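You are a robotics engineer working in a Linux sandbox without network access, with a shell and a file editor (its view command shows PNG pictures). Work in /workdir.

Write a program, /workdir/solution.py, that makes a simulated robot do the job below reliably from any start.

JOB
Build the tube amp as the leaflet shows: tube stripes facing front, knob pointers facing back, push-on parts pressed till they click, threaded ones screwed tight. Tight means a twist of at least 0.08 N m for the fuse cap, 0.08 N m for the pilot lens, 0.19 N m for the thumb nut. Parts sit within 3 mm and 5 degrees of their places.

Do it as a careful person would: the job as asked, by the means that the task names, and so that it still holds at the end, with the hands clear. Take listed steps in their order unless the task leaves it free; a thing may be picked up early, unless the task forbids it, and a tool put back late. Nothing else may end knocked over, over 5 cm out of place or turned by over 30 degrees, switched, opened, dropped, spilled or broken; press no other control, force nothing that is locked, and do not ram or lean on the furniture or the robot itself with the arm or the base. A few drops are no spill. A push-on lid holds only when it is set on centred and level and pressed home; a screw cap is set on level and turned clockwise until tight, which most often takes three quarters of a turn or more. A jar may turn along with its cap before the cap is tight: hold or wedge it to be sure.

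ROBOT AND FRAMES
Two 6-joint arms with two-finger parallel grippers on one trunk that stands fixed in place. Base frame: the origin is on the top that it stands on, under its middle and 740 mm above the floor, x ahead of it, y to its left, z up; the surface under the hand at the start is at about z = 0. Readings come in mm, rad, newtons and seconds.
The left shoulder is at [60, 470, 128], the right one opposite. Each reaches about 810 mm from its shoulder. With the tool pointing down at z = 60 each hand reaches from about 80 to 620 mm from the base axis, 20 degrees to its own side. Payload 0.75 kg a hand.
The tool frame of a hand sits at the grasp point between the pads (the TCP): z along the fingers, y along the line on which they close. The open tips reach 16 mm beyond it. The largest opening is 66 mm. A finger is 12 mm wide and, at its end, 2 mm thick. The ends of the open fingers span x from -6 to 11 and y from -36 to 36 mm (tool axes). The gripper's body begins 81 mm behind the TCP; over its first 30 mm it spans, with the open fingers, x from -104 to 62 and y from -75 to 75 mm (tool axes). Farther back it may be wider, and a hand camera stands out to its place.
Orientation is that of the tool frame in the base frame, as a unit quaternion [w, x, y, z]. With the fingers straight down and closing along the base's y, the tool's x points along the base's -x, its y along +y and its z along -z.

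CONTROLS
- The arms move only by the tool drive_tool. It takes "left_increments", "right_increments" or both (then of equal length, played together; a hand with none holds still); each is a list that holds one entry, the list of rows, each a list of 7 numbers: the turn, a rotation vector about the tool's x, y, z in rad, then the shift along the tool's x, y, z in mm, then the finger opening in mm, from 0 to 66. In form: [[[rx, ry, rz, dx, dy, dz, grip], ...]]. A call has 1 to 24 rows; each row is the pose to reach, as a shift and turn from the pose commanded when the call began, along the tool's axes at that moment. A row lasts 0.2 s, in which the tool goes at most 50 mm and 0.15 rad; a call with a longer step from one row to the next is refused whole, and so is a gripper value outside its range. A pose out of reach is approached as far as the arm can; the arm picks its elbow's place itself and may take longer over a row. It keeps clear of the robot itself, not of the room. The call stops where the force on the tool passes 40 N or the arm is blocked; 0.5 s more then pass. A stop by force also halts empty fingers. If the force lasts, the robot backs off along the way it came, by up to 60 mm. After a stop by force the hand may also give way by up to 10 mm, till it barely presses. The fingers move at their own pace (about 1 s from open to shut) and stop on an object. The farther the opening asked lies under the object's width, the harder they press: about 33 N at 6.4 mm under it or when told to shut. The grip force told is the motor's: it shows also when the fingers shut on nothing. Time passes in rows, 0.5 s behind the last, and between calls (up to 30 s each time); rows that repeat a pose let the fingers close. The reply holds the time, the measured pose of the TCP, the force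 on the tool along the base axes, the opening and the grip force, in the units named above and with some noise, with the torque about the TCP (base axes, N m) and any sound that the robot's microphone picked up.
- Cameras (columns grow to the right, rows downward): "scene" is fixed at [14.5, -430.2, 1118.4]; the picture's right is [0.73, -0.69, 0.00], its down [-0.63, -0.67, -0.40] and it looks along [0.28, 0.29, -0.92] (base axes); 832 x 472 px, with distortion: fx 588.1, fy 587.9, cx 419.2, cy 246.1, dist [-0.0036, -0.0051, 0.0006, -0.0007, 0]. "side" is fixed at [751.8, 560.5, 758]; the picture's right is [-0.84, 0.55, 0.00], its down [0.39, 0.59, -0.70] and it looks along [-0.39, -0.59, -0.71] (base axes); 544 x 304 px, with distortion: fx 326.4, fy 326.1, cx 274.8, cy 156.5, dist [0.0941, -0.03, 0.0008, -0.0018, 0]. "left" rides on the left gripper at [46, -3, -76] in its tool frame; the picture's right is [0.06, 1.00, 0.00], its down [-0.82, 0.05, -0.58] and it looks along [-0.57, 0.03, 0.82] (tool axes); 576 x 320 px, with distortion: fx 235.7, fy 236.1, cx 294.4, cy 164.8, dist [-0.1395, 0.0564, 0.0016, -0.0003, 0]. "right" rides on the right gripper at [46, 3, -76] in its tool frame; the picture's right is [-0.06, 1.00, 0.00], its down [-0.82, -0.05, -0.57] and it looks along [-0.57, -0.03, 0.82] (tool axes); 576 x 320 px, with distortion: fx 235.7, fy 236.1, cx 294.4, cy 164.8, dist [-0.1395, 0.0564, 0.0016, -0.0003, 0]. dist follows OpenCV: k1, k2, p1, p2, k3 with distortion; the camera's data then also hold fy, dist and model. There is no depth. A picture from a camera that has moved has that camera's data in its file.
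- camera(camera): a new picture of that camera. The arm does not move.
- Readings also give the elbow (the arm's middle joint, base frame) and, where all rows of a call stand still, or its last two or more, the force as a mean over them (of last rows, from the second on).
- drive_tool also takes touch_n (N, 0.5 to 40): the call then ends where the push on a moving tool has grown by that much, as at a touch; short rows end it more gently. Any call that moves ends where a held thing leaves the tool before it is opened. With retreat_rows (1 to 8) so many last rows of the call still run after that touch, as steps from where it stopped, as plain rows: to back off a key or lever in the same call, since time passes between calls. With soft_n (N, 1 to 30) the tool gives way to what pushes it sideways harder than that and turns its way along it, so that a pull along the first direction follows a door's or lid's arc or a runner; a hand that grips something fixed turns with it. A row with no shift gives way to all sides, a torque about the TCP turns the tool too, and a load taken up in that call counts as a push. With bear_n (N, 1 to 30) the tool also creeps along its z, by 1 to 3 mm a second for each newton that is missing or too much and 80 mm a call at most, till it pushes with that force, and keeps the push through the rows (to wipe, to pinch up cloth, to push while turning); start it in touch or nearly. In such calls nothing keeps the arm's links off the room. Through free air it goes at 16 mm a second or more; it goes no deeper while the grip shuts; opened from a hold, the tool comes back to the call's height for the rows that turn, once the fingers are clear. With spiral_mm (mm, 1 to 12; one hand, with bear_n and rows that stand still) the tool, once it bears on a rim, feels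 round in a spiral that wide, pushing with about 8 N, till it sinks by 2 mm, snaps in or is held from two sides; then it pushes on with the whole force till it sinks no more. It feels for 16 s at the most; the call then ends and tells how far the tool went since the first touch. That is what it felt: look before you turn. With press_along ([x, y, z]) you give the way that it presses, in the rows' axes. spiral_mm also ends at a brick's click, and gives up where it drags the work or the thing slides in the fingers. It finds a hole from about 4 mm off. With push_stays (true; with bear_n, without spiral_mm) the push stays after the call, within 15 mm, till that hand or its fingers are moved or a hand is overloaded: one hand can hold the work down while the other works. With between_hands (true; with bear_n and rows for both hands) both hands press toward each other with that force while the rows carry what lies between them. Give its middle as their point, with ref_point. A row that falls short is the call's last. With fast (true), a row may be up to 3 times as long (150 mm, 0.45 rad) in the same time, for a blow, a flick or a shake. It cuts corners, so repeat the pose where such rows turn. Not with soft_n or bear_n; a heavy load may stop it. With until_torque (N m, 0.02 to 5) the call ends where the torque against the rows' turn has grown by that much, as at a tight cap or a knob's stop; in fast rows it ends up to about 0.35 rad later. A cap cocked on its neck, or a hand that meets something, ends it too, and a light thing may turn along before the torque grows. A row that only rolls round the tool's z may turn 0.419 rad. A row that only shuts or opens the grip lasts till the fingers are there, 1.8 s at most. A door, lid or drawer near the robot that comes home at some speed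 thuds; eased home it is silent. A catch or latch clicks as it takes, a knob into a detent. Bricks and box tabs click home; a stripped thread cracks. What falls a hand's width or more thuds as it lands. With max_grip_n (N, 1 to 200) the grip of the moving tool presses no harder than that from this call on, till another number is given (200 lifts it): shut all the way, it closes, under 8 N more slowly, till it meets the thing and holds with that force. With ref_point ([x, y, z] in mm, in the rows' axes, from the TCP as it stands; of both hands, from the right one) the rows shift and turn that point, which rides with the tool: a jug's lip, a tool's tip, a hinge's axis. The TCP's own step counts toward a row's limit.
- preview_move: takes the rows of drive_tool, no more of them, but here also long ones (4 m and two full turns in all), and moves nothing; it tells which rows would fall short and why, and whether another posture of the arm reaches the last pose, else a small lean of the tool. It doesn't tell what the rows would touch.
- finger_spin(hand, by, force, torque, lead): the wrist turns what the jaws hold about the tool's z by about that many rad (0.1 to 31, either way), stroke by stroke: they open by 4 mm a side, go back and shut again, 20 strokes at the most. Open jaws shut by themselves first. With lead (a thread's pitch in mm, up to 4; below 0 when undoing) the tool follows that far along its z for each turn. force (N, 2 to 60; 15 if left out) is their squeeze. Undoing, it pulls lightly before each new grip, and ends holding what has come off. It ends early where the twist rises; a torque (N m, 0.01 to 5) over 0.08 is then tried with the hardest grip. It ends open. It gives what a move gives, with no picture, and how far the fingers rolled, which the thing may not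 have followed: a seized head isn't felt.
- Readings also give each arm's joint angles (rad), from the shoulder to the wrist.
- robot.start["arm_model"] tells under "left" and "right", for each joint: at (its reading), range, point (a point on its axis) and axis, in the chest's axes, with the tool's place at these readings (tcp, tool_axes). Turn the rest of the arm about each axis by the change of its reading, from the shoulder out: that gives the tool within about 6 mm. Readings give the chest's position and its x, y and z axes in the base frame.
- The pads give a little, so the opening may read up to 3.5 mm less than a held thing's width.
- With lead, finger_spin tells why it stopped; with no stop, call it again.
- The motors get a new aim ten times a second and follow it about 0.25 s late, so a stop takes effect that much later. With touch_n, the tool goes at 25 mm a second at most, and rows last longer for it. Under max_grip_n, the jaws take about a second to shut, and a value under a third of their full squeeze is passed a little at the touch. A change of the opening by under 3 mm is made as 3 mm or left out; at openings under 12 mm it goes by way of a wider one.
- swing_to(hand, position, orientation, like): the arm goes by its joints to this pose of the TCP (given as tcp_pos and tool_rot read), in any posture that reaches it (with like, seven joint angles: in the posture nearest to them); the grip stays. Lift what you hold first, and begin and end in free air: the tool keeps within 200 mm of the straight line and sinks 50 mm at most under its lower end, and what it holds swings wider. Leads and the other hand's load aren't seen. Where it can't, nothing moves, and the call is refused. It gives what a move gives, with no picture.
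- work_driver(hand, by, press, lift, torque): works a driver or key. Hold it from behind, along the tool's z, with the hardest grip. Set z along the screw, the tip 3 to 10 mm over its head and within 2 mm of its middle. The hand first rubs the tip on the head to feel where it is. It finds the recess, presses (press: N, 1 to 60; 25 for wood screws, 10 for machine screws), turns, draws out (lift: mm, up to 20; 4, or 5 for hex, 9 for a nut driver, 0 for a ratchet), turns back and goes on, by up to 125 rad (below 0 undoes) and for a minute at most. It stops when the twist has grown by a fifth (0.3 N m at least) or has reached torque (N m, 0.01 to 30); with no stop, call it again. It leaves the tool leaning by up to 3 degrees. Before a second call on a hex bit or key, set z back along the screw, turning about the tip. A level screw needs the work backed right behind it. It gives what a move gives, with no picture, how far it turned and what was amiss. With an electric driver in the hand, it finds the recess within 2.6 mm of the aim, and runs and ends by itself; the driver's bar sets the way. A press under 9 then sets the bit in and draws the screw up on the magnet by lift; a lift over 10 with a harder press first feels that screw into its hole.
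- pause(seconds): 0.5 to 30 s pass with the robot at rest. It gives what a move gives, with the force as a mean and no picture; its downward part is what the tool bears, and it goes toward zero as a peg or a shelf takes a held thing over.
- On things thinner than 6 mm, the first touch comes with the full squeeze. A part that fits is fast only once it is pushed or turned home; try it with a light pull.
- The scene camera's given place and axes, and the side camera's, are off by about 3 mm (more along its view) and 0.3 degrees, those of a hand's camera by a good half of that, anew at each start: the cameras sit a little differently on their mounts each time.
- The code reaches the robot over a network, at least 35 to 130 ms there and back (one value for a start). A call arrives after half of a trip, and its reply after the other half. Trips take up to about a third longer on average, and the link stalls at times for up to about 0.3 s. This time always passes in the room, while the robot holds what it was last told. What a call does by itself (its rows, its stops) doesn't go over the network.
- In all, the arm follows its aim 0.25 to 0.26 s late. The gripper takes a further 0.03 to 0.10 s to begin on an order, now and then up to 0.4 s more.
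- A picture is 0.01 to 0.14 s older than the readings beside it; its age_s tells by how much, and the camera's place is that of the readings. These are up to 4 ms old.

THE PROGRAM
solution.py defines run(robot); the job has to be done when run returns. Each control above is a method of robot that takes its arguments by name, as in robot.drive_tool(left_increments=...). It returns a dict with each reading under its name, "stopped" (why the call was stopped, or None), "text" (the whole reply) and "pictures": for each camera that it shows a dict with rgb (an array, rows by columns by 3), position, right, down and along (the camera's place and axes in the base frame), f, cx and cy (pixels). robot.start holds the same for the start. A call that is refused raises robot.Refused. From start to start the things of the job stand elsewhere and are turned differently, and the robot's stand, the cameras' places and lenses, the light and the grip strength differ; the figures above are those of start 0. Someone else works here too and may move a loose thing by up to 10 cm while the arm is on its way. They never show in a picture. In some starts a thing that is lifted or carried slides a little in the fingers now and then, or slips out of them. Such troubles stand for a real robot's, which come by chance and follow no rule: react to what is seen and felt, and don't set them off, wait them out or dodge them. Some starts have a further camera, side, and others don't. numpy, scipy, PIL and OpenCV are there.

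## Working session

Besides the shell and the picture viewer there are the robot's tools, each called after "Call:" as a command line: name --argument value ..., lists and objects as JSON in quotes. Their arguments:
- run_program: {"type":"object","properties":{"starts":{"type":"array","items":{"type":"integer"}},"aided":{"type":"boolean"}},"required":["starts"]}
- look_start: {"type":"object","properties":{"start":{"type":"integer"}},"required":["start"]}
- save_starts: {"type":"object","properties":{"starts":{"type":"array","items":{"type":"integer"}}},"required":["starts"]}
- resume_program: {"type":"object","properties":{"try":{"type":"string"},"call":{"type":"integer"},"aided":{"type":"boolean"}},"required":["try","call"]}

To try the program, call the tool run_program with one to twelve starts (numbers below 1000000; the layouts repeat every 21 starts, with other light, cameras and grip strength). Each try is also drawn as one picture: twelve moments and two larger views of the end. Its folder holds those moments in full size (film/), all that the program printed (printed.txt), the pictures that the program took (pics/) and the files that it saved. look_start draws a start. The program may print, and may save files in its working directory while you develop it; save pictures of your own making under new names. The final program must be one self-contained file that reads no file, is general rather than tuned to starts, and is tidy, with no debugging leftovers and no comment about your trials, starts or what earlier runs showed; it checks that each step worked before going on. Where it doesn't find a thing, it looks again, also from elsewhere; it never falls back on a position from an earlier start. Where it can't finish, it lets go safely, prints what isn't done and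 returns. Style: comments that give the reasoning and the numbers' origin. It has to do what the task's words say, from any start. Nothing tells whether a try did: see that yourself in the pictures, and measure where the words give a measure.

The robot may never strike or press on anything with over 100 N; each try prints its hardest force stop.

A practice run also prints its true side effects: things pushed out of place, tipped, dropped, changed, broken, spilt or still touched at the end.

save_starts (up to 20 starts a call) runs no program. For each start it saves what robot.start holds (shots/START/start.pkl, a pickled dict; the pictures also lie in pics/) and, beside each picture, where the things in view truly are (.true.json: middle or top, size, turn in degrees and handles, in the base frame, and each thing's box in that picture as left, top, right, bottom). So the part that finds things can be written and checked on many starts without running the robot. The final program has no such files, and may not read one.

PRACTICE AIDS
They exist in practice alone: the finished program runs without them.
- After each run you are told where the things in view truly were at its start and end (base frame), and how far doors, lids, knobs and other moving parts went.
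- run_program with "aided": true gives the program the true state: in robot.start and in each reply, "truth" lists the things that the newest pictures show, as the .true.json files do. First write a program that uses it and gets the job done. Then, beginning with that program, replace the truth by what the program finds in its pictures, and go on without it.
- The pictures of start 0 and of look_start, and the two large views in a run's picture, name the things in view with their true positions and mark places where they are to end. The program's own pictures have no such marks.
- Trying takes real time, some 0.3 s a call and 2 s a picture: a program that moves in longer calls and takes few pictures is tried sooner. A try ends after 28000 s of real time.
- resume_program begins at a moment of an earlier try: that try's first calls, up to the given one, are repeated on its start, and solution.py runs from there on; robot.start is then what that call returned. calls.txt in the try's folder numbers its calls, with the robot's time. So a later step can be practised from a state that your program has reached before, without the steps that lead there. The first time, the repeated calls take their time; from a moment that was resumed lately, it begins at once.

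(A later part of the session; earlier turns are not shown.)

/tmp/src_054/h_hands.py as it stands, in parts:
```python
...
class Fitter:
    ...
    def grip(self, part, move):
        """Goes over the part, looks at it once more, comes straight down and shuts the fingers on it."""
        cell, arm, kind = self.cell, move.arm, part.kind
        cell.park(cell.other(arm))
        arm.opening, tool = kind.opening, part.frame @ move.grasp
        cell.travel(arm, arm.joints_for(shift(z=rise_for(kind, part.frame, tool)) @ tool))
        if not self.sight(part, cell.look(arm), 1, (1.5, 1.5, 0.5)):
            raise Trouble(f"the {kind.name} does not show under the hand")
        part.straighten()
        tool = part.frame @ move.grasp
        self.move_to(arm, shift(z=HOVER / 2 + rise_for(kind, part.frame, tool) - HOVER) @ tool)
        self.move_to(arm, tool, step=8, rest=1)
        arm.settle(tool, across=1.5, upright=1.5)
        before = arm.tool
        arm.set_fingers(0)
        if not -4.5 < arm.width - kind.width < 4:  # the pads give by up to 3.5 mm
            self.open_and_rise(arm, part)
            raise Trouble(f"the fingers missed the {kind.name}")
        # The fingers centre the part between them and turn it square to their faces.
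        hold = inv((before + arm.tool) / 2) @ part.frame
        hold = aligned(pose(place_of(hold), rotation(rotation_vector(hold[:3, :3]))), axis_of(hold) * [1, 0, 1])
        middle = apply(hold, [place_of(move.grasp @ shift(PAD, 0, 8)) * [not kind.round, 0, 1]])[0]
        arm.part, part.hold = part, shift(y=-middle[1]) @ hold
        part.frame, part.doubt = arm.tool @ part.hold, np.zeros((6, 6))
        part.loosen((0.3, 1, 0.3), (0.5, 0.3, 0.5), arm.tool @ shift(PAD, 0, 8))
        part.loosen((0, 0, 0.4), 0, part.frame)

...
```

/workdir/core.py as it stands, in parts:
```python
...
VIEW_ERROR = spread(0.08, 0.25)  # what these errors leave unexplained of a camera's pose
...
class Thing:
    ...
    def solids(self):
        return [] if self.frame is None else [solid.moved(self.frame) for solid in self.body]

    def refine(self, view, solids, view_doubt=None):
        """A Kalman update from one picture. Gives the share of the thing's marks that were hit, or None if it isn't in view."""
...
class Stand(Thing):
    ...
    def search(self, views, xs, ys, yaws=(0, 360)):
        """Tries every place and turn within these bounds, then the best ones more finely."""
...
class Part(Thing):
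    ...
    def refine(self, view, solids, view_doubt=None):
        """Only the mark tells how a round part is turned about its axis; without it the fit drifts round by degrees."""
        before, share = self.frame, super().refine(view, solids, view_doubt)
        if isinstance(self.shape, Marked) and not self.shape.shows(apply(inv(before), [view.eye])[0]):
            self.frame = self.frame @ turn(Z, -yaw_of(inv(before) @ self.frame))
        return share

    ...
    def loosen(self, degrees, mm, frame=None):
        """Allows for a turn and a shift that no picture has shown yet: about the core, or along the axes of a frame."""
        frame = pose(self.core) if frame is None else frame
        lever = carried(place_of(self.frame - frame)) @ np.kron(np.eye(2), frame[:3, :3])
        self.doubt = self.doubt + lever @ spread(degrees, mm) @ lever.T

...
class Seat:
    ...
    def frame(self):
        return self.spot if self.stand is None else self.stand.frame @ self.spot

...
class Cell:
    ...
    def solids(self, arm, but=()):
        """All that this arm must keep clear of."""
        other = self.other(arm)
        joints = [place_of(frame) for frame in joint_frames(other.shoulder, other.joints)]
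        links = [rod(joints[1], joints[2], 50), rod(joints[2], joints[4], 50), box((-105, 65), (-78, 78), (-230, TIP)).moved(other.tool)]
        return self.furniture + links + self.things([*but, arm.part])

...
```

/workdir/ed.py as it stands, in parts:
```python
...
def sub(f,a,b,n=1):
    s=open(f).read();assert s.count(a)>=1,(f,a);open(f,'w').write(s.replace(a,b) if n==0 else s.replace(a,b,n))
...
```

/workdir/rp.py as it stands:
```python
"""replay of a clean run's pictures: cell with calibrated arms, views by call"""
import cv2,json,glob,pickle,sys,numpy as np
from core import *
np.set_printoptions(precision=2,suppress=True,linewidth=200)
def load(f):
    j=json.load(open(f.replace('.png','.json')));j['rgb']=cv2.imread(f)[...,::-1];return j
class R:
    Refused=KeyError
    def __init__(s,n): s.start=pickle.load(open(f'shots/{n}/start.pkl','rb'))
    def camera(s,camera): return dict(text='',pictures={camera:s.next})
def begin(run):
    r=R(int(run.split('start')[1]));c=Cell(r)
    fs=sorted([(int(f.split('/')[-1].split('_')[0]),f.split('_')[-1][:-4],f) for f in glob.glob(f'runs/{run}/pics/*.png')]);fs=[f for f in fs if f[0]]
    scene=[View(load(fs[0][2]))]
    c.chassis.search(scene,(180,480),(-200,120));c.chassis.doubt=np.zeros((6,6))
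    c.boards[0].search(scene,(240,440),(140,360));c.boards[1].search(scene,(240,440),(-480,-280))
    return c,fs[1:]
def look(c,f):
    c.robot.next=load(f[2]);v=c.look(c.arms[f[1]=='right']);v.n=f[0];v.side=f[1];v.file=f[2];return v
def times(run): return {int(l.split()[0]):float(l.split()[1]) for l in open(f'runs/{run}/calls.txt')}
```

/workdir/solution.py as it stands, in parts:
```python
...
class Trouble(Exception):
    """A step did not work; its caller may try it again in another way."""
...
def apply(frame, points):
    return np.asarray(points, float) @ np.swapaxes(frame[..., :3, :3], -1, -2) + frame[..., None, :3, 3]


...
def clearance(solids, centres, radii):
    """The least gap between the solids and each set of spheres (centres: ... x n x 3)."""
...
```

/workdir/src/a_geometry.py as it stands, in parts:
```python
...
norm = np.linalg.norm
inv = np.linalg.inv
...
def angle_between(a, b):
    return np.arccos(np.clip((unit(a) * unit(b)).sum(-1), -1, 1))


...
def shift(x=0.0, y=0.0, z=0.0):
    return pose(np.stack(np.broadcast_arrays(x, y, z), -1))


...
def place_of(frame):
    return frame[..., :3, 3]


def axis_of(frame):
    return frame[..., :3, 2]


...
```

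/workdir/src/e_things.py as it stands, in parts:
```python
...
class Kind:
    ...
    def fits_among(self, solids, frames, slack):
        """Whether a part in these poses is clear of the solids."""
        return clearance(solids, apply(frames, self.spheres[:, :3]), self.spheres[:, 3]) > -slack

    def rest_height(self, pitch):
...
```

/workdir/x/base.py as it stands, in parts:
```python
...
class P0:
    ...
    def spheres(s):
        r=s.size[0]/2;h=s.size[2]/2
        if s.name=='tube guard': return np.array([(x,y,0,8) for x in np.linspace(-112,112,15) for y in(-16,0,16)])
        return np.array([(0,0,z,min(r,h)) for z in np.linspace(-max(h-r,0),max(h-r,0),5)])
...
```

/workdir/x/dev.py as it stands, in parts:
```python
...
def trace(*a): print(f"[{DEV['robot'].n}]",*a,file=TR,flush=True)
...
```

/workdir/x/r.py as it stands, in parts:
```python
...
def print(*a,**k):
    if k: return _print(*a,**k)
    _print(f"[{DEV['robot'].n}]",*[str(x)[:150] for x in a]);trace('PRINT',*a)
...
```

```bash
cd /workdir && cat > t151.py <<'EOF'
from rp import *
import time
keep,cf=pickle.load(open('/tmp/k261.pkl','rb'))
c=Cell(R(261));c.chassis.frame=cf
for n,v in keep.items():
    for si,seat in enumerate(c.seats[-2:]):
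        if np.linalg.norm(v.eye-place_of(seat.frame))>150: continue
        out=[]
        for deg,mm in ((1,(1.5,1.5,.5)),(5,(7.5,7.5,2.5)),(15,(3,3,2.5))):
            p=Part(seat.kind,seat.frame@shift(z=4));p.doubt=np.zeros((6,6));p.loosen(deg,np.array(mm))
            t=time.time();s=p.refine(v,c.chassis.solids(),VIEW_ERROR)
            o=inv(seat.frame)@p.frame
            out.append(f"{s and round(s,2)} {place_of(o).round(1)} {np.degrees(angle_between(axis_of(o),Z)):.1f}")
        print(n,si,' | '.join(out))
EOF
timeout 200 python3 t151.py; cat /tmp/t149.log | tail -4; sed -n 1,274p src/g_plan.py
```

```text
1139 0 0.82 [-1.  -0.7  4.3] 0.9 | 0.86 [-0.8  0.7  5.7] 1.7 | 0.81 [-0.8  0.5  5.5] 1.6
1149 0 0.86 [-0.7 -0.8  4.3] 0.9 | 0.9 [-0.4  0.6  5.7] 1.7 | 0.62 [-0.8 -0.8  4.6] 1.7
1159 0 0.86 [-0.7 -0.6  4.3] 1.0 | 0.89 [-0.5  0.6  5.5] 1.7 | 0.86 [-0.6  0.4  5.3] 1.5
1169 0 0.86 [-0.8 -0.4  4.2] 0.9 | 0.86 [-0.7  0.4  5.1] 1.5 | 0.81 [-0.8  0.   4.8] 1.4
1181 0 0.85 [-0.7 -0.5  4.1] 0.6 | 0.85 [-0.5 -0.   4.5] 1.2 | 0.81 [-0.7 -0.   4.5] 1.1
1191 0 0.86 [-0.7  0.1  4. ] 0.6 | 0.86 [-0.6  0.5  4.3] 1.2 | 0.88 [-0.7  0.7  4.4] 1.2
1201 0 0.84 [-0.8  0.1  4. ] 0.7 | 0.85 [-0.7  0.6  4.4] 1.5 | 0.81 [-0.7  0.4  4.3] 1.5
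1211 0 0.91 [-0.9  0.4  4. ] 0.7 | 0.9 [-0.9  0.6  4.1] 1.3 | 0.89 [-0.9  0.6  4.1] 1.3
1224 0 0.89 [-0.8  0.5  4. ] 1.0 | 0.9 [-0.7  0.8  4.1] 1.8 | 0.91 [-0.9  0.5  3.9] 1.5
1234 0 0.81 [-0.7  0.9  3.9] 1.1 | 0.85 [-0.7  1.3  4.1] 1.8 | 0.84 [-0.9  0.5  3.5] 1.2
1245 0 0.88 [-0.7  0.9  3.8] 0.8 | 0.89 [-0.7  0.7  3.4] 1.4 | 0.9 [-0.6  0.5  3.3] 1.3
1255 0 0.88 [-0.6  1.4  3.7] 0.9 | 0.89 [-0.7  1.1  3.1] 1.4 | 0.86 [-0.6  0.9  3. ] 1.6
1265 0 0.85 [-0.8  1.2  3.7] 0.7 | 0.85 [-0.8  0.6  2.8] 1.3 | 0.86 [-0.8  0.6  2.8] 1.3
1275 0 0.82 [-0.6  1.8  3.6] 1.0 | 0.84 [-0.7  1.1  2.5] 1.5 | 0.85 [-0.6  1.1  2.5] 1.6
1286 0 0.86 [-0.9  1.7  3.6] 0.8 | 0.85 [-1.   1.   2.6] 1.3 | 0.84 [-1.   0.6  2.4] 1.1
1296 0 0.86 [-0.1  2.1  3.5] 1.0 | 0.86 [-0.3  1.2  2.2] 1.5 | 0.86 [-0.3  1.1  2.1] 1.6
1307 0 0.88 [-0.6  2.2  3.5] 0.9 | 0.88 [-0.9  1.   1.9] 1.2 | 0.89 [-0.8  0.9  1.8] 1.1
1319 0 0.85 [-0.6  2.5  3.4] 1.0 | 0.86 [-0.8  1.5  2. ] 1.6 | 0.86 [-0.8  1.2  1.8] 1.6
1329 0 0.83 [0.2 3.  3.3] 0.9 | 0.84 [0.1 2.  1.7] 1.9 | 0.84 [0.  1.2 1.1] 1.5
1337 0 0.78 [0.9 2.1 3.4] 0.9 | 0.85 [-0.   1.4  1.7] 1.8 | 0.8 [-0.1  1.1  1.5] 1.7
1386 1 0.58 [4.4 2.  4.5] 0.5 | 0.66 [ 1.2  1.2 10.1] 2.0 | 0.58 [8.5 0.5 5.4] 24.2
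1388 1 0.63 [ 1.5 -0.1  4.2] 0.4 | 0.72 [ 2.5  1.2 13.4] 2.3 | 0.67 [ 3.6 -1.1  3.9] 8.9
1405 1 0.74 [-0.4 -4.8  4.2] 0.4 | 0.61 [ 1.9 -9.2  0.8] 8.9 | 0.62 [ 0.2 -3.4  4.4] 22.9
1415 1 0.45 [0. 0. 4.] 0.0 | 0.51 [-5.1 -9.6 -0.6] 5.7 | 0.54 [-8.2 -9.3  3.2] 33.3
   evidence 288 -> 307 308
   seek 249 -> 307 308
   seek 307 -> 315 316
   seek 315 -> 370 316


# ------------------------------------------------------------------------------------------------
# Choosing arm and grasp, and a place to set a part down on where no one grasp will do
# ------------------------------------------------------------------------------------------------

HOVER = 14.0  # how far a part or the finger tips stay above what they are to meet, till a picture has been taken
PUSH_GAP = 3.0  # how far behind a part the tips come down to push it
HOPELESS = 5.5  # a part costs more than this where there is no grasp at all, or only such as have failed


@dataclass
class Move:
    cost: float
    arm: Arm
    grasp: np.ndarray  # the tool's pose in the part's frame
    seat: Seat
    spin: np.ndarray  # the part's pose in the seat's frame
    stroke: float = 0.0  # how far the hand can then turn it clockwise


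@dataclass
class Push:
    cost: float  # of the grasp that it promises
    arm: Arm = None
    tool: np.ndarray = None  # the tool's first pose ...
    shift: np.ndarray = None  # ... and its way from there


def rise_for(kind, frame, tools):
    """How far the open hand must go up for its tips to clear a part in this pose."""
    top = (apply(frame, kind.spheres[:, :3])[:, 2] + kind.spheres[:, 3]).max()
    return top + HOVER - (place_of(tools) + TIP * axis_of(tools))[..., 2]


def strokes(costs):
    """For each grasp: through how many spins the hand can turn on clockwise."""
    free, steps = np.isfinite(costs), 0
    for step in range(1, costs.shape[-1]):
        free = free & np.isfinite(np.roll(costs, step, -1))
        steps = steps + free
    return steps


def links(first, second):
    """The cost of one grasp in two poses, by the part's spin in the second: spins x arms x grips x grasp's spins."""
    return np.array([first + np.roll(second, -spin, -1) for spin in range(first.shape[-1])])


def levelling(frame):
    """The spin about its axis from which grasps are tabled for a part in this pose, so that some close level."""
    return turn(Z, np.arctan2(-frame[2, 1], -frame[2, 0]) * (abs(frame[2, 2]) < 0.98))


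class Planner:
    def __init__(self, cell):
        self.cell = cell
        self.snags = []  # the tool's poses where the present step has gone wrong before

    def shyness(self, tools):
        """A cost for being placed and turned like one of the snags, so that the next try is another one."""
        twists = [twist_between(snag, tools) / [0.6, 0.6, 0.6, 25, 25, 100] for snag in self.snags]
        return sum(1.5 * np.exp(-(twist ** 2).sum(-1)) for twist in twists)

    def costs(self, part, frame, depth=0.0, wanted=True, grasps=None):
        """What each grasp of the part in this pose costs, by arm, grip and spin. The cost is infinite where an arm
        can't come straight down to it. It grows with the hand's tilt, near things and joint limits, for
        a stretched arm, whose height is hard to set, and where a neighbour hides the part from the camera."""
        cell, kind = self.cell, part.kind
        grasps = kind.grasps if grasps is None else grasps
        tools = frame @ grasps
        tilt, slant = angle_between(axis_of(tools), -Z), np.abs(tools[..., 2, 1])
        costs, solids = np.full((2, *tilt.shape), np.inf), cell.furniture + cell.things([part])
        for arm, cost, chosen in zip(cell.arms, costs, np.broadcast_to(wanted & (tilt < rad(68)) & (slant < 0.55), costs.shape)):
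            heights = np.array([0, 0.3, 1])[:, None] * np.maximum(rise_for(kind, frame, tools[chosen]), depth + HOVER)
            joints = arm.joints_for(shift(z=heights) @ tools[chosen])
            slack, gap = joint_slack(joints).min(0), np.zeros(chosen.sum())
            free = (slack > 0) & (np.ptp(joints, axis=0).max(-1) < 1)
            for stage in joints[::-1]:
                gap[free] = cell.gaps(arm, stage[free], kind.opening, solids)
                free &= gap > 1
            cost[chosen] = np.where(free, 0.5 * (tilt[chosen] / rad(45)) ** 2 + (slant[chosen] / 0.35) ** 2
                                    + np.maximum(1 - gap / 6, 0) ** 2 + np.maximum(1 - slack / 0.2, 0) ** 2
                                    + np.maximum(2.1 - 2 * joints[0, :, 2], 0) ** 2, np.inf)
        if not depth:
            core = apply(frame, [kind.core * Z])[0]
            eyes = place_of(shift(z=rise_for(kind, frame, tools)) @ tools @ cell.arms[0].mount)
            costs += 2 * np.any([solid.hides(eyes, core) for solid in solids if solid.half.min() > 5 and solid.distance(core) > 0], 0)
        off_middle = 0 if kind.round else np.abs(grasps[..., 0, 3]) / 150  # the guard would hang askew
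        return costs + off_middle + self.shyness(tools)

    def ease(self, part, frame):
        """The cost of the best grasp of the part in this pose."""
        return self.costs(part, frame @ levelling(frame)).min()

    def seat_costs(self, part, seat, frame):
        """The costs in a socket count double, and a thread wants long strokes. Also gives those, in rad."""
        costs = 2 * self.costs(part, frame, seat.depth * (part.seat is None))
        # A camera that looks along a long part's axis sees neither its lower end nor how it leans.
        sights = apply(part.kind.grasps, [place_of(self.cell.arms[0].mount)])[..., 0, :]
        costs += (part.kind.height > 30) * 1.5 * np.maximum(1 - np.hypot(sights[..., 0], sights[..., 1]) / 60, 0)
        if seat.sleeve:  # the aim is good enough for it only if the picture also shows half of the chassis
            arm, marks = self.cell.arms[0], apply(self.cell.chassis.frame, CHASSIS.edges[::8, :3])
            shown = arm.would_show(shift(z=HOVER) @ frame @ part.kind.grasps @ arm.mount, marks).mean(-1)
            costs += 2.5 * np.maximum(1 - shown / 0.5, 0)
        turns = strokes(costs) * 2 * np.pi / part.kind.spins
        return costs + seat.threaded * 2.5 / (turns + 0.3), turns

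    def best(self, part, costs, seat, spins, turns=None):
        """The cheapest move among the links with these spins."""
        kind, costs = part.kind, costs[spins]
        costs = costs + self.cell.random.uniform(0, 0.05, costs.shape)  # so that a second try differs from the first
        spin, arm, grip, around = np.unravel_index(costs.argmin(), costs.shape)
        stroke = 0 if turns is None else turns[arm, grip, (around + spins[spin]) % kind.spins]
        return Move(costs.min(), self.cell.arms[arm], kind.grasps[grip, around], seat, kind.spun(spins[spin]), stroke)

    def stopovers(self, part, pitch):
        """Free places for setting the part down with its axis at this angle from the vertical."""
        cell, kind, others = self.cell, part.kind, self.cell.obstacles([part])
        rings = [] if pitch else [ring for ring in cell.rings(kind) if kind.fits_among(cell.loose_solids([part]), ring.frame, 1)]
        if not pitch and kind.wobbly:
            return rings
        places = cell.places(FIELD_X, FIELD_Y)
        reach = np.ones((int(kind.size / 2) + 3,) * 2)
        flat = cv2.erode(places[..., 2], reach) == cv2.dilate(places[..., 2], reach)
        places = places[::4, ::4][(flat & (places[..., 2] < PLATE))[::4, ::4]]
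        room = np.min([solid.distance(places + 15 * Z) for solid in others], 0)
        out = np.array([norm(places - arm.shoulder, axis=1) for arm in cell.arms])
        merits = np.where((room > kind.size * np.sin(pitch) + 30) & (out.min(0) > 250), np.minimum(room, 90) - out.max(0) / 10, -np.inf)
        frames, yaws = [], np.arange(0, 360, 60 if np.sin(pitch) > 0.1 else 360)
        while np.isfinite(merits).any() and len(frames) < max(6 * len(yaws), 10):
            place = places[merits.argmax()]
            merits[norm(places - place, axis=1) < 80] = -np.inf
            rests = turn(Z, rad(yaws + 30 * (len(frames) % 12 == 6))) @ turn(Y, pitch)
            frames += list(pose(place + kind.rest_height(pitch) * Z) @ rests @ shift(z=-kind.core))
        return rings + [Seat(kind, None, frame) for frame in frames]

    def plan(self, part, seat):
        """The next move: to the seat if a good grasp fits both ends, else to where the part can be taken anew."""
        kind, spins, level = part.kind, np.arange(part.kind.spins), levelling(part.frame)
        here = self.costs(part, part.frame @ level)
        there, turns = self.seat_costs(part, seat, seat.frame @ level)
        move = self.best(part, links(here, there), seat, spins[:1] if kind.marked else spins, turns)
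        move.cost = move.cost if part.oriented else np.inf

        wanted = np.isfinite(here + np.zeros_like(there)).any(-1, keepdims=True) | np.isfinite(there).any(-1, keepdims=True)
        # Upright is best. What is upside down and hemmed in may first have to go to a freer place as it is.
        upright = np.full(here.shape, np.inf)
        for pitch, enough in ((0, 3), (np.pi / 2, 8), (angle_between(axis_of(part.frame), Z), 99)):
            for stop in self.stopovers(part, pitch) if move.cost > enough else ():
                between = self.costs(part, stop.frame, stop.depth, wanted)
                onward = links(there, between).min((1, 2, 3))
                if not part.oriented:  # the mark must come round to the other side
                    onward = 4 + (stop.frame @ kind.spun(spins))[:, :3, 1] @ (part.frame @ level)[:3, 1] + 6 * pitch
                # Where two moves won't do either, the part should get upright, or to where it can be set upright.
                upright = upright if pitch else np.minimum(upright, between)
                detour = 20 + 3 * pitch + min(links(upright, between).min(), 5) / 2 + self.cell.random.uniform(0, 0.5)
                onward = np.minimum(onward if kind.marked else np.full(kind.spins, onward.min()), detour)
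                way = self.best(part, links(here, between) + 1.5 + onward[:, None, None, None], stop, spins)
                move = min(move, way, key=lambda option: option.cost)
        if np.isinf(move.cost):
            raise Trouble(f"no way is found to bring the {kind.name} to its place")
        move.grasp, move.spin = level @ move.grasp, (level if move.seat is seat else np.eye(4)) @ move.spin @ inv(level)
        return move

    def plan_aside(self, arm):
        """The move that sets the held part down as it is now held: best where it came from, unless that is a seat of the chassis."""
        part, moves = arm.part, []
        spins = part.kind.spun(np.arange(part.kind.spins))
        stops = [(50 * (part.origin in self.cell.seats), part.origin)]
        stops += [(1 + pitch, stop) for pitch in (0, np.pi / 2) for stop in self.stopovers(part, pitch)]
        for handicap, stop in stops:
            costs = self.costs(part, stop.frame, stop.depth, grasps=spins[None] @ inv(part.hold))[self.cell.arms.index(arm), 0]
            moves.append(Move(handicap + costs.min(), arm, inv(part.hold), stop, spins[costs.argmin()]))
        return min(moves, key=lambda move: move.cost)

    def plan_away(self, part, point):
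        """The move that takes a part to a free place well away from this point."""
        spins, level = np.arange(part.kind.spins), levelling(part.frame)
        here = self.costs(part, part.frame @ level)
        moves = [self.best(part, links(here, self.costs(part, stop.frame, stop.depth)) + pitch, stop, spins)
                 for pitch in (0, np.pi / 2) for stop in self.stopovers(part, pitch) if norm(place_of(stop.frame) - point) > 150]
        move = min(moves, key=lambda move: move.cost, default=None)
        if not move or np.isinf(move.cost):
            raise Trouble(f"no free place is found for the {part.kind.name}")
        move.grasp, move.spin = level @ move.grasp, move.spin @ inv(level)
        return move

    def plan_stroke(self, part):
        """The grasp from which a threaded part can best be turned on."""
        costs, turns = self.seat_costs(part, part.seat, part.frame)
        move = self.best(part, costs[None], part.seat, [0], turns)
        if np.isinf(move.cost):
            raise Trouble(f"no arm can turn the {part.kind.name}")
        return move

    def plan_press(self, part, opening):
        """The pose in which the finger tips best stand on top of a seated part. Gives arm, pose and the point of touch."""
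        cell, leans = self.cell, rad(np.arange(-60, 61, 10))
        points = np.array([(PAD - 6 * np.sign(lean), 0, TIP) for lean in leans])  # a leaning tip stands on its lower edge
        tools = (part.seat.frame @ shift(z=part.kind.height) @ turn(Z, rad(np.arange(0, 360, 15)))[:, None]
                 @ turn(Y, leans) @ HAND_DOWN @ pose(-points))
        options = []
        for arm in cell.arms:
            joints = arm.joints_for(shift(z=[0, 2 * HOVER])[:, None, None] @ tools)
            slack = joint_slack(joints).min(0)
            for at in zip(*np.nonzero(slack > 0)):
                gap = cell.gaps(arm, joints[0][at], opening, cell.furniture + cell.things([part]))
                cost = 2 * leans[at[1]] ** 2 + max(1 - gap / 8, 0) ** 2 + max(1 - slack[at] / 0.3, 0) ** 2 + self.shyness(tools[at])
                options += [(cost, arm, tools[at], points[at[1]])] * bool(gap > 1)
        if not options:
            raise Trouble(f"no arm can press on the {part.kind.name}")
        return min(options, key=lambda option: option[0])[1:]

    def pushes(self, part, floor):
        """Costs, ways and lengths of the slides that may make the part easier to take, the best first.
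        The ways go along and across the part, and along the edges between which it may lie."""
        cell, kind, axis = self.cell, part.kind, axis_of(part.frame)
        others = cell.obstacles([part]) + [board.solids()[0] for board in cell.boards if floor < BOARD_TOP]
        yaws = [np.arctan2(axis[1], axis[0]) + np.arange(8) * np.pi / 4]
        yaws += [yaw_of(stand.frame) + np.arange(4) * np.pi / 2 for stand in (cell.chassis, *cell.boards)
                 if 0 < stand.solids()[0].distance(part.core * [1, 1, 0] + (floor + 1) * Z) < 40]
        lengths, options = np.arange(0, 166, 5), []
        for way in turn(Z, np.concatenate(yaws))[:, :3, 0]:
            gaps = clearance(others, apply(pose(np.outer(lengths, way)) @ part.frame, kind.spheres[:, :3]), kind.spheres[:, 3])
            free = (gaps > min(gaps[0], 1) - 1.5) | (np.diff(gaps, prepend=gaps[0]) > -0.4) & (gaps > -8)  # it glides along what it grazes
            level = cell.floors(part.core + np.outer(lengths + 5, way))[:, 2] == floor  # it must not fall off a board
            rolls = abs(axis[2]) < 0.2 and abs(axis @ way) < 0.95  # pushed from the side, what lies flat may roll anywhere
            for length in lengths[np.cumprod(level & free) > 0][3::3]:
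                ease = max(self.ease(part, pose(slid * way) @ part.frame) for slid in (length - 4, length + 2))
                # Where no push promises a grasp, any short one at least makes the part lie differently.
                options.append((min(ease, cell.random.uniform(20, 25) + length / 30) + length / 100 + 3 * rolls, way, length))
                if ease < 0.15:
                    break
        return sorted(options, key=lambda option: option[0])

    def plan_push(self, part):
        """The best push on a wedged part for which the shut finger tips find room."""
        cell, arm, fingers = self.cell, self.cell.nearest_arm(part.core), hand_spheres(0)[:2 * len(FINGER_SPHERES)]
        x, y, floor = cell.floors(part.core[None])[0]
        solids, backs = cell.furniture + cell.things([part]), np.arange(8, part.kind.size + 40, 1.5)
        for cost, way, length in self.pushes(part, floor)[:20]:
            # The hand's spin, its lean about x and y, its offset to the side and its lift are drawn at random, then round the best ones.
            draws, push = cell.random.normal(0, [2, 0.4, 0.4, 2, 8], (1200, 5)), (length + PUSH_GAP) * way
            for _ in range(4):
                # The lower the tips the better, but between a round part and a wall there is room only higher up.
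                lifts = np.minimum(np.abs(draws[:, 4]), max(min(part.core[2] - floor, 16), 3))
                hands = (pose(np.outer(draws[:, 3], np.cross(Z, way)) + np.outer(lifts, Z), rotation(draws[:, 1:4] * [1, 1, 0]))
                         @ turn(Z, draws[:, 0]))
                tools = pose((x, y, floor + 6) - np.outer(backs, way))[:, None] @ hands @ HAND_DOWN @ shift(-PAD, 0, -TIP)
                back = (clearance(part.solids(), apply(tools, fingers[:, :3]), fingers[:, 3]) > PUSH_GAP).argmax(0)
                tools = tools[back, np.arange(len(draws))]
                joints = arm.joints_for(pose([*np.linspace(0, push, 3 + length // 50), 20 * Z, 60 * Z, push + 60 * Z])[:, None] @ tools)
                free = (joint_slack(joints).min(0) > 0.05) & (np.ptp(joints, axis=0).max(-1) < 1) & (back > 0)
                gap = np.full(len(draws), -99.0)
                gap[free] = cell.gaps(arm, joints[:, free], 0, solids).min(0)
                costs = (backs[back] / 10 + ((draws[:, 1:] / [1, 1, 6, 12]) ** 2).sum(1) + 6 * np.maximum(1 - gap / 6, 0) ** 2
                         + self.shyness(tools))
                draws = np.repeat(draws[np.argsort(costs)[:15]], 25, 0) + cell.random.normal(0, [0.15, 0.05, 0.05, 1, 1.5], (375, 5))
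            if gap[costs.argmin()] > 1:
                return Push(cost, arm, tools[costs.argmin()], push)
        return Push(np.inf)

    def blocker(self, part):
        """A loose part nearby that can be taken away, and without which the wedged one can be taken or pushed free."""
        listed = self.cell.parts
        for other in sorted(listed, key=lambda other: (other.kind.wobbly, norm(other.core - part.core))):
            if other is not part and not other.seat and norm(other.core - part.core) < 150 and self.ease(other, other.frame) < HOPELESS:
                self.cell.parts = [one for one in listed if one is not other]
                helps = self.ease(part, part.frame) < HOPELESS or self.plan_push(part).cost < HOPELESS
                self.cell.parts = listed
                if helps:
                    return other
        return None
```

```bash
cd /workdir; cat /tmp/t149.log | tail -4; cat tr.sh; grep -n "sight" -A14 x/dev.py | head -60; ls runs | grep -E "^05[1-5]"; f=$(ls -d runs/051_* | head -1); grep -n -i "nut" $f/printed.txt | head -30
```

```text
   evidence 288 -> 307 308
   seek 249 -> 307 308
   seek 307 -> 315 316
   seek 315 -> 370 316
#!/bin/bash
# tr.sh run from to  : trace lines between calls
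awk -v a=$2 -v b=$3 '{n=substr($1,2)+0; if(n>=a&&n<=b)print}' runs/$1/trace.txt | sed 's/ \+/ /g; s/\[ /[/g; s/stopped in row/STOP/; s/(right hand)//; s/(left hand)//; s/(the readings are from after the stop)//' | cut -c1-${4:-190}
82:wrap_method(Fitter,'sight',lambda s,r,p,v,*a:f"{r} {getattr(p,'share',0) or 0:.2f} moved {getattr(p,'moved',0)} {where(p,p.seat) if p.seat else ''} {truth_of(p)}")
83-_refine=Thing.refine
84-def _r(t,*a,**k):
85-    f=t.frame;t.share=_refine(t,*a,**k);d=twist_between(f,t.frame);t.moved=np.r_[np.degrees(d[:3]),d[3:]];return t.share
86-Thing.refine=_r
87-_look=Cell.look
88-def logged_look(c,arm):
89-    v=_look(c,arm);LOG.append(dict(state(c),side=arm.side,frame=v.frame,vdoubt=v.doubt,joints=v.joints,tracked=v.tracked,width=arm.width,tool=arm.tool,tag=stack(),truth=DEV['robot'].truth))
90-    trace('  look',arm.side[0],'tracked' if v.tracked else '');return v
91-Cell.look=logged_look
92-_init=Cell.__init__
93-def _i(c,robot): _init(c,robot);DEV['cell']=c
94-Cell.__init__=_i
95-def truth_of(p,frame=None):
96-    c=DEV['cell'];T=DEV['robot'].truth
051_start245
051_start246
051_start247
051_start248
051_start249
051_start250
051_start260
051_start265
052_start265
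053_start251
053_start252
053_start253
053_start254
053_start255
053_start256
053_start257
053_start286
055_start258
055_start259
055_start261
055_start262
055_start263
055_start264
055_start266
055_start281
```

```bash
cd /workdir && grep -n "def where" -A6 x/dev.py; grep -n " sight " runs/051_start245/trace.txt | grep -i nut | sed -n 1,30p | cut -c1-200; ps aux | grep t149 | head -3
```

```text
66:def where(p,s):
67-    f=inv(s.frame)@p.frame;return f"rel{place_of(f)} tilt{np.degrees(angle_between(axis_of(f),Z)):.1f} yaw{np.degrees(yaw_of(f)):.0f}"
68-def wrap_method(cls,name,after):
69-    f=getattr(cls,name)
70-    def wrapped(self,*a,**k):
71-        try: r=f(self,*a,**k)
72-        except Trouble as e: trace(name.upper(),'TROUBLE',e);raise
agent     1151  0.0  0.0   4320  2644 ?        S    01:32   0:00 grep t149
```

```bash
cd /workdir && grep -n -i "sight" runs/051_start245/trace.txt | tail -40 | cut -c1-200; tail -3 /tmp/t149.log
```

```text
1364:[1026] SIGHT True 0.76 moved [ 0.1 -0.3  0.1  0.1  0.4  0.1]  
1367:[1028] SIGHT True 0.79 moved [0.1 0.1 0.  0.  0.2 0. ]  
1379:[1038] SIGHT True 0.88 moved [ 0.  -0.2  0.1 -0.2 -0.5 -1.1] rel[ 0.2  0.5 -1.1] tilt0.1 yaw-180 
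1392:[1044] SIGHT True 0.90 moved [-0.3  1.   0.   0.2  0.2 -0. ]  
1399:[1050] SIGHT True 0.98 moved [ 0.1  0.3  0.  -0.5  0.3  0.1]  
1402:[1052] SIGHT True 0.96 moved [ 0.2  0.4  0.  -0.3  0.1  0. ]  
1421:[1067] SIGHT True 0.86 moved [-1.7 -0.2 -0.   1.2 -0.2  1.9] rel[-1.5 -1.   4.6] tilt1.0 yaw80 
1434:[1077] SIGHT True 0.86 moved [-1.4  0.2 -0.   1.2 -0.2  1.7] rel[-1.4 -0.8  4.6] tilt0.8 yaw-10 
1447:[1087] SIGHT True 0.75 moved [-1.2 -0.3 -0.   1.1 -0.2  1.5] rel[-1.3 -0.7  4.6] tilt0.7 yaw-100 
1459:[1096] SIGHT True 0.84 moved [-1.2 -0.  -0.   1.2  0.2  1.1] rel[-1.3 -0.8  4.4] tilt0.7 yaw170 
1472:[1106] SIGHT True 0.84 moved [-1.7 -0.8 -0.   1.  -1.   1.5] rel[-1.1 -0.1  4.5] tilt1.1 yaw81 
1485:[1116] SIGHT True 0.84 moved [-1.4  0.7 -0.   0.9 -0.4  0.9] rel[-1.1 -0.3  4.3] tilt0.8 yaw-9 
1497:[1125] SIGHT True 0.81 moved [-1.3  0.2 -0.   1.  -0.6  0.8] rel[-1.  -0.1  4.2] tilt0.8 yaw-99 
1509:[1134] SIGHT True 0.76 moved [-1.2 -0.3 -0.   1.1 -0.4  0.8] rel[-1.1 -0.2  4. ] tilt0.7 yaw171 
1522:[1144] SIGHT True 0.79 moved [-1.4  0.3  0.1  0.9 -0.8  0.4] rel[-0.9  0.4  4. ] tilt1.0 yaw81 
1538:[1157] SIGHT True 0.89 moved [-1.6  0.5 -0.1  0.8 -0.6  1. ] rel[-1.  -0.1  3.6] tilt0.8 yaw-10 
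1551:[1167] SIGHT True 0.84 moved [-1.7  0.1 -0.1  1.1 -0.7  0.6] rel[-1.1  0.1  3.4] tilt1.0 yaw-100 
1564:[1177] SIGHT True 0.86 moved [-1.4  0.7 -0.2  0.8 -0.6  0.3] rel[-1.   0.1  3.3] tilt0.7 yaw170 
1576:[1186] SIGHT True 0.86 moved [-1.5  0.5 -0.   1.1 -0.6  0.5] rel[-1.2  0.2  2.9] tilt0.9 yaw80 
1589:[1196] SIGHT True 0.79 moved [-1.4 -0.1 -0.   0.9 -0.5  0.4] rel[-0.9  0.1  2.9] tilt0.8 yaw-10 
1602:[1206] SIGHT True 0.80 moved [-1.8 -0.7 -0.   0.7 -1.1  0.4] rel[-0.8  0.5  2.6] tilt1.2 yaw-101 
1614:[1215] SIGHT True 0.84 moved [-1.4  0.6 -0.1  1.1 -0.7  0.3] rel[-1.2  0.4  2.2] tilt0.9 yaw169 
1626:[1224] SIGHT True 0.76 moved [-1.8 -0.3 -0.   1.1 -1.1  0.5] rel[-1.2  0.3  2. ] tilt0.9 yaw80 
1642:[1237] SIGHT True 0.79 moved [-1.2 -0.3  0.   1.2 -0.3  0.3] rel[-1.2  0.   1.6] tilt0.9 yaw-11 
1655:[1247] SIGHT True 0.72 moved [-1.6 -0.4  0.   1.2 -0.9  0.5] rel[-1.2  0.1  1.4] tilt0.6 yaw-100 
1671:[1260] SIGHT True 0.82 moved [-1.3  0.2  0.   1.  -0.3  1.2] rel[-1.2 -0.6  0.5] tilt0.8 yaw170 
1685:[1271] SIGHT True 0.81 moved [-1.5  0.1  0.   1.2 -0.4  0.8] rel[-1.2 -0.2  0.5] tilt0.9 yaw80 
1700:[1283] SIGHT True 0.80 moved [-1.6  0.2 -0.1  1.  -0.6  0.9] rel[-1.2 -0.   0.3] tilt1.0 yaw-11 
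1715:[1295] SIGHT True 0.75 moved [-1.5 -0.2 -0.   1.  -0.8  0.7] rel[-1.   0.1  0.4] tilt0.8 yaw-101 
1727:[1304] SIGHT True 0.85 moved [-0.6  1.  -0.   0.4  0.1  0.5] rel[-0.1 -0.1  0.8] tilt0.3 yaw-167 
1743:[1313] SIGHT True 0.91 moved [ 1.7 -2.1  0.3  0.   0.4 -0.4]  
1750:[1319] SIGHT True 0.88 moved [ 0.9 -1.1  0.  -0.4 -1.   0.8]  
1753:[1321] SIGHT True 0.85 moved [ 0.6 -0.8  0.   0.2 -0.2  0.3]  
1775:[1339] SIGHT True 0.94 moved [ 0.6  0.9 -0.  -1.   0.1  1.4] rel[1.1 0.1 4.4] tilt0.3 yaw-100 
1792:[1353] SIGHT True 0.90 moved [-1.1  0.5  0.  -0.8 -0.4  1.5] rel[1.1 0.2 3.1] tilt0.5 yaw-60 
1809:[1367] SIGHT True 0.91 moved [ 0.3  0.4  0.  -0.7  0.1  1.7] rel[1.  0.2 2.4] tilt0.2 yaw-20 
1825:[1380] SIGHT True 0.94 moved [-0.2 -1.  -0.  -0.6 -0.1  1.6] rel[1.1 0.3 1.6] tilt0.3 yaw20 
1842:[1394] SIGHT True 0.91 moved [ 2.   1.4 -0.  -0.8  0.6  1.5] rel[ 0.9 -0.2  1.1] tilt1.0 yaw60 
1860:[1409] SIGHT True 0.91 moved [ 0.5 -1.1  0.  -0.4  0.1  1.2] rel[0.8 0.1 0.4] tilt0.5 yaw101 
1872:[1418] SIGHT True 0.84 moved [ 0.8  1.5 -0.2 -1.6  0.3  1.2] rel[ 0.6  0.1 -0.1] tilt0.1 yaw-167 
   seek 307 -> 315 316
   seek 315 -> 370 316
/tmp/core_a.py peak MB 370 s 98 sum 6823.952 19 [3, 3, 3, 3, 3]
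```

```bash
cd /workdir && python3 - <<'EOF'
import re,glob,numpy as np
rows=[]
for f in sorted(glob.glob('runs/05[12]_*/trace.txt')+glob.glob('runs/04[678]_*/trace.txt')):
    L=open(f).read().split('\n')
    for i,l in enumerate(L):
        m=re.search(r'SIGHT (\w+) ([\d.]+).*rel\[([^\]]*)\] tilt([\d.]+)',l)
        if m:
            r=np.array(m[3].split(),float)
            nxt=' '.join(x[:40] for x in L[i+1:i+6])
            rows.append((f.split('/')[1],l[:7],m[1],float(m[2]),np.hypot(*r[:2]),r[2],float(m[4]),'tracked' in L[i-1],'CHECK_SEATED' in L[i+1]))
g=[r for r in rows if not r[-1]]
a=np.array([r[4] for r in g]);print(len(g),np.percentile(a,[50,90,99,99.9]),a.max())
for r in g:
    if r[4]>2.5 or r[6]>4: print(r)
EOF
```

```text
434 [0.98488578 1.52248601 1.81755123 2.27087859] 2.360084744241189
```

```bash
cd /workdir && cat > /tmp/e.py <<'EOF'
import sys; sys.path.insert(0,'/workdir')
from ed import sub
sub('src/h_hands.py','''            raise Trouble(f"the {kind.name} does not show under the hand")
''','''            raise Trouble(f"the {kind.name} does not show under the hand")
        # A thread that has caught keeps the part on its axis, which the camera tells within 2.5 mm. Turned on loose, it would fall off.
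        if part.seat and norm(place_of(part.frame - part.seat.frame)[:2]) > 3.2:
            raise Trouble(f"the {kind.name} leans in its seat")
''')
sub('src/e_things.py','''        return clearance(solids, apply(frames, self.spheres[:, :3]), self.spheres[:, 3]) > -slack
''','''        return clearance(solids, apply(frames, self.spheres[:, :3]), self.spheres[:, 3]) > -slack
''')
EOF
python3 /tmp/e.py; python3 build.py; cp -r src /tmp/src_056; cp solution.py /tmp/solution_056.py; head -30 fake.py; (timeout 400 python3 fake.py 119 > /tmp/fake.log 2>&1 &) ; python3 - <<'EOF'
import cv2,glob,numpy as np
rows=[]
for n in (258,259,281,262,264,266):
    d=f'runs/055_start{n}'
    f=sorted(glob.glob(d+'/film/*.png'))[-1]
    print(n,f,cv2.imread(f).shape,open(d+'/printed.txt').read().strip().split('\n')[-1])
EOF
```

```text
2476 lines
# kinematic dry run of the whole job on surveyed layouts: catches crashes, reach and route failures
import sys,time,pickle,traceback,core
from core import *
import sv2
class Fake:
    class Refused(Exception): pass
    def __init__(s,n,c):
        s.start=pickle.load(open(f'shots/{n}/start.pkl','rb'));s.n=0;s.pics=0;s.rows=0;s.r=dict(s.start);s.cmd={};s.strokes=0
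    def sync(s,a):
        q=s.cmd[a.side]+SAG;q=q-np.clip(q-s.q[a.side],-FRICTION,FRICTION);s.q[a.side]=q;T=joint_frames(a.shoulder,q)[-1]
        s.r[a.side+'_tcp_pos']=place_of(T);x=Rotation.from_matrix(T[:3,:3]).as_quat();s.r[a.side+'_tool_rot']=[x[3],*x[:3]]
    def drive_tool(s,**k):
        s.n+=1;h='left' if 'left_increments' in k else 'right';a=s.job.cell.arms[h=='right'];R=np.array(k[h+'_increments'][0]);s.rows+=len(R);assert 1<=len(R)<=24
        P=np.concatenate([[np.eye(4)],pose(R[:,3:6],rotation(R[:,:3]))]);d=twist_between(P[:-1],P[1:]);assert norm(d[:,:3],axis=1).max()<=.15 and norm(d[:,3:],axis=1).max()<=50
        s.cmd[h]=solve_joints(a.shoulder,joint_frames(a.shoulder,s.cmd[h])[-1]@P[-1]);assert np.isfinite(s.cmd[h]).all()
        fr=[f.name for f in traceback.extract_stack()];s.r['stopped']=None;s.r['text']=''
        if 'stroke' in fr and 'until_torque' in k:
            s.strokes+=1
            if s.strokes>4: s.r["stopped"]="torque";s.cmd[h]=s.q[h]
        if 'press_on_top' in fr and 'press' in fr: s.r['text']='heard: snap'
        elif 'press' in fr: pass
        elif not(k.get('until_torque') and s.r['stopped']): s.sync(a)
        s.r[h+'_width']=R[-1,6] if R[-1,6]>0 else s.kind.width-1
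        return dict(s.r)
    def pause(s,seconds): return dict(s.r)
    def camera(s,camera):
        s.pics+=1;p=dict(s.start['pictures'][camera])
        if camera!='scene':
            a=s.job.cell.arms[camera=='right'];T=joint_frames(a.shoulder,s.q[camera])[-1]@a.nominal_mount;p.update(position=place_of(T),right=T[:3,0],down=T[:3,1],along=T[:3,2])
        return dict(pictures={camera:p},text="")
258 runs/055_start258/film/11_3169s.png (400, 640, 3) The amp is built.
259 runs/055_start259/film/11_3257s.png (400, 640, 3) The amp is built.
281 runs/055_start281/film/11_3072s.png (400, 640, 3) The amp is built.
262 runs/055_start262/film/11_3031s.png (400, 640, 3) The amp is built.
264 runs/055_start264/film/11_3138s.png (400, 640, 3) The amp is built.
266 runs/055_start266/film/11_3149s.png (400, 640, 3) The amp is built.
```

```bash
cd /workdir && cat > endpics.py <<'EOF'
import cv2,glob,numpy as np,sys
rows=[]
for d in sys.argv[2:]:
    f=sorted(glob.glob(d+'/film/*.png'))[-1]
    a=cv2.imread(f)
    hs=sorted([p for p in glob.glob(d+'/pics/*.png') if 'scene' not in p and 'side' not in p],key=lambda p:int(p.split('/')[-1].split('_')[0]))
    b=cv2.resize(cv2.imread(hs[-1]),(720,400));b=np.clip((b/255.)**0.7*255,0,255).astype(np.uint8)
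    r=np.hstack([a,b]);cv2.putText(r,d[-3:],(5,25),0,0.9,(0,255,255),2);rows.append(r)
cv2.imwrite(sys.argv[1],np.vstack(rows))
EOF
python3 endpics.py /tmp/endA.png runs/055_start{258,259,281}; python3 endpics.py /tmp/endB.png runs/055_start{262,264,266}; cat /tmp/fake.log
```

```text
(no output)
```

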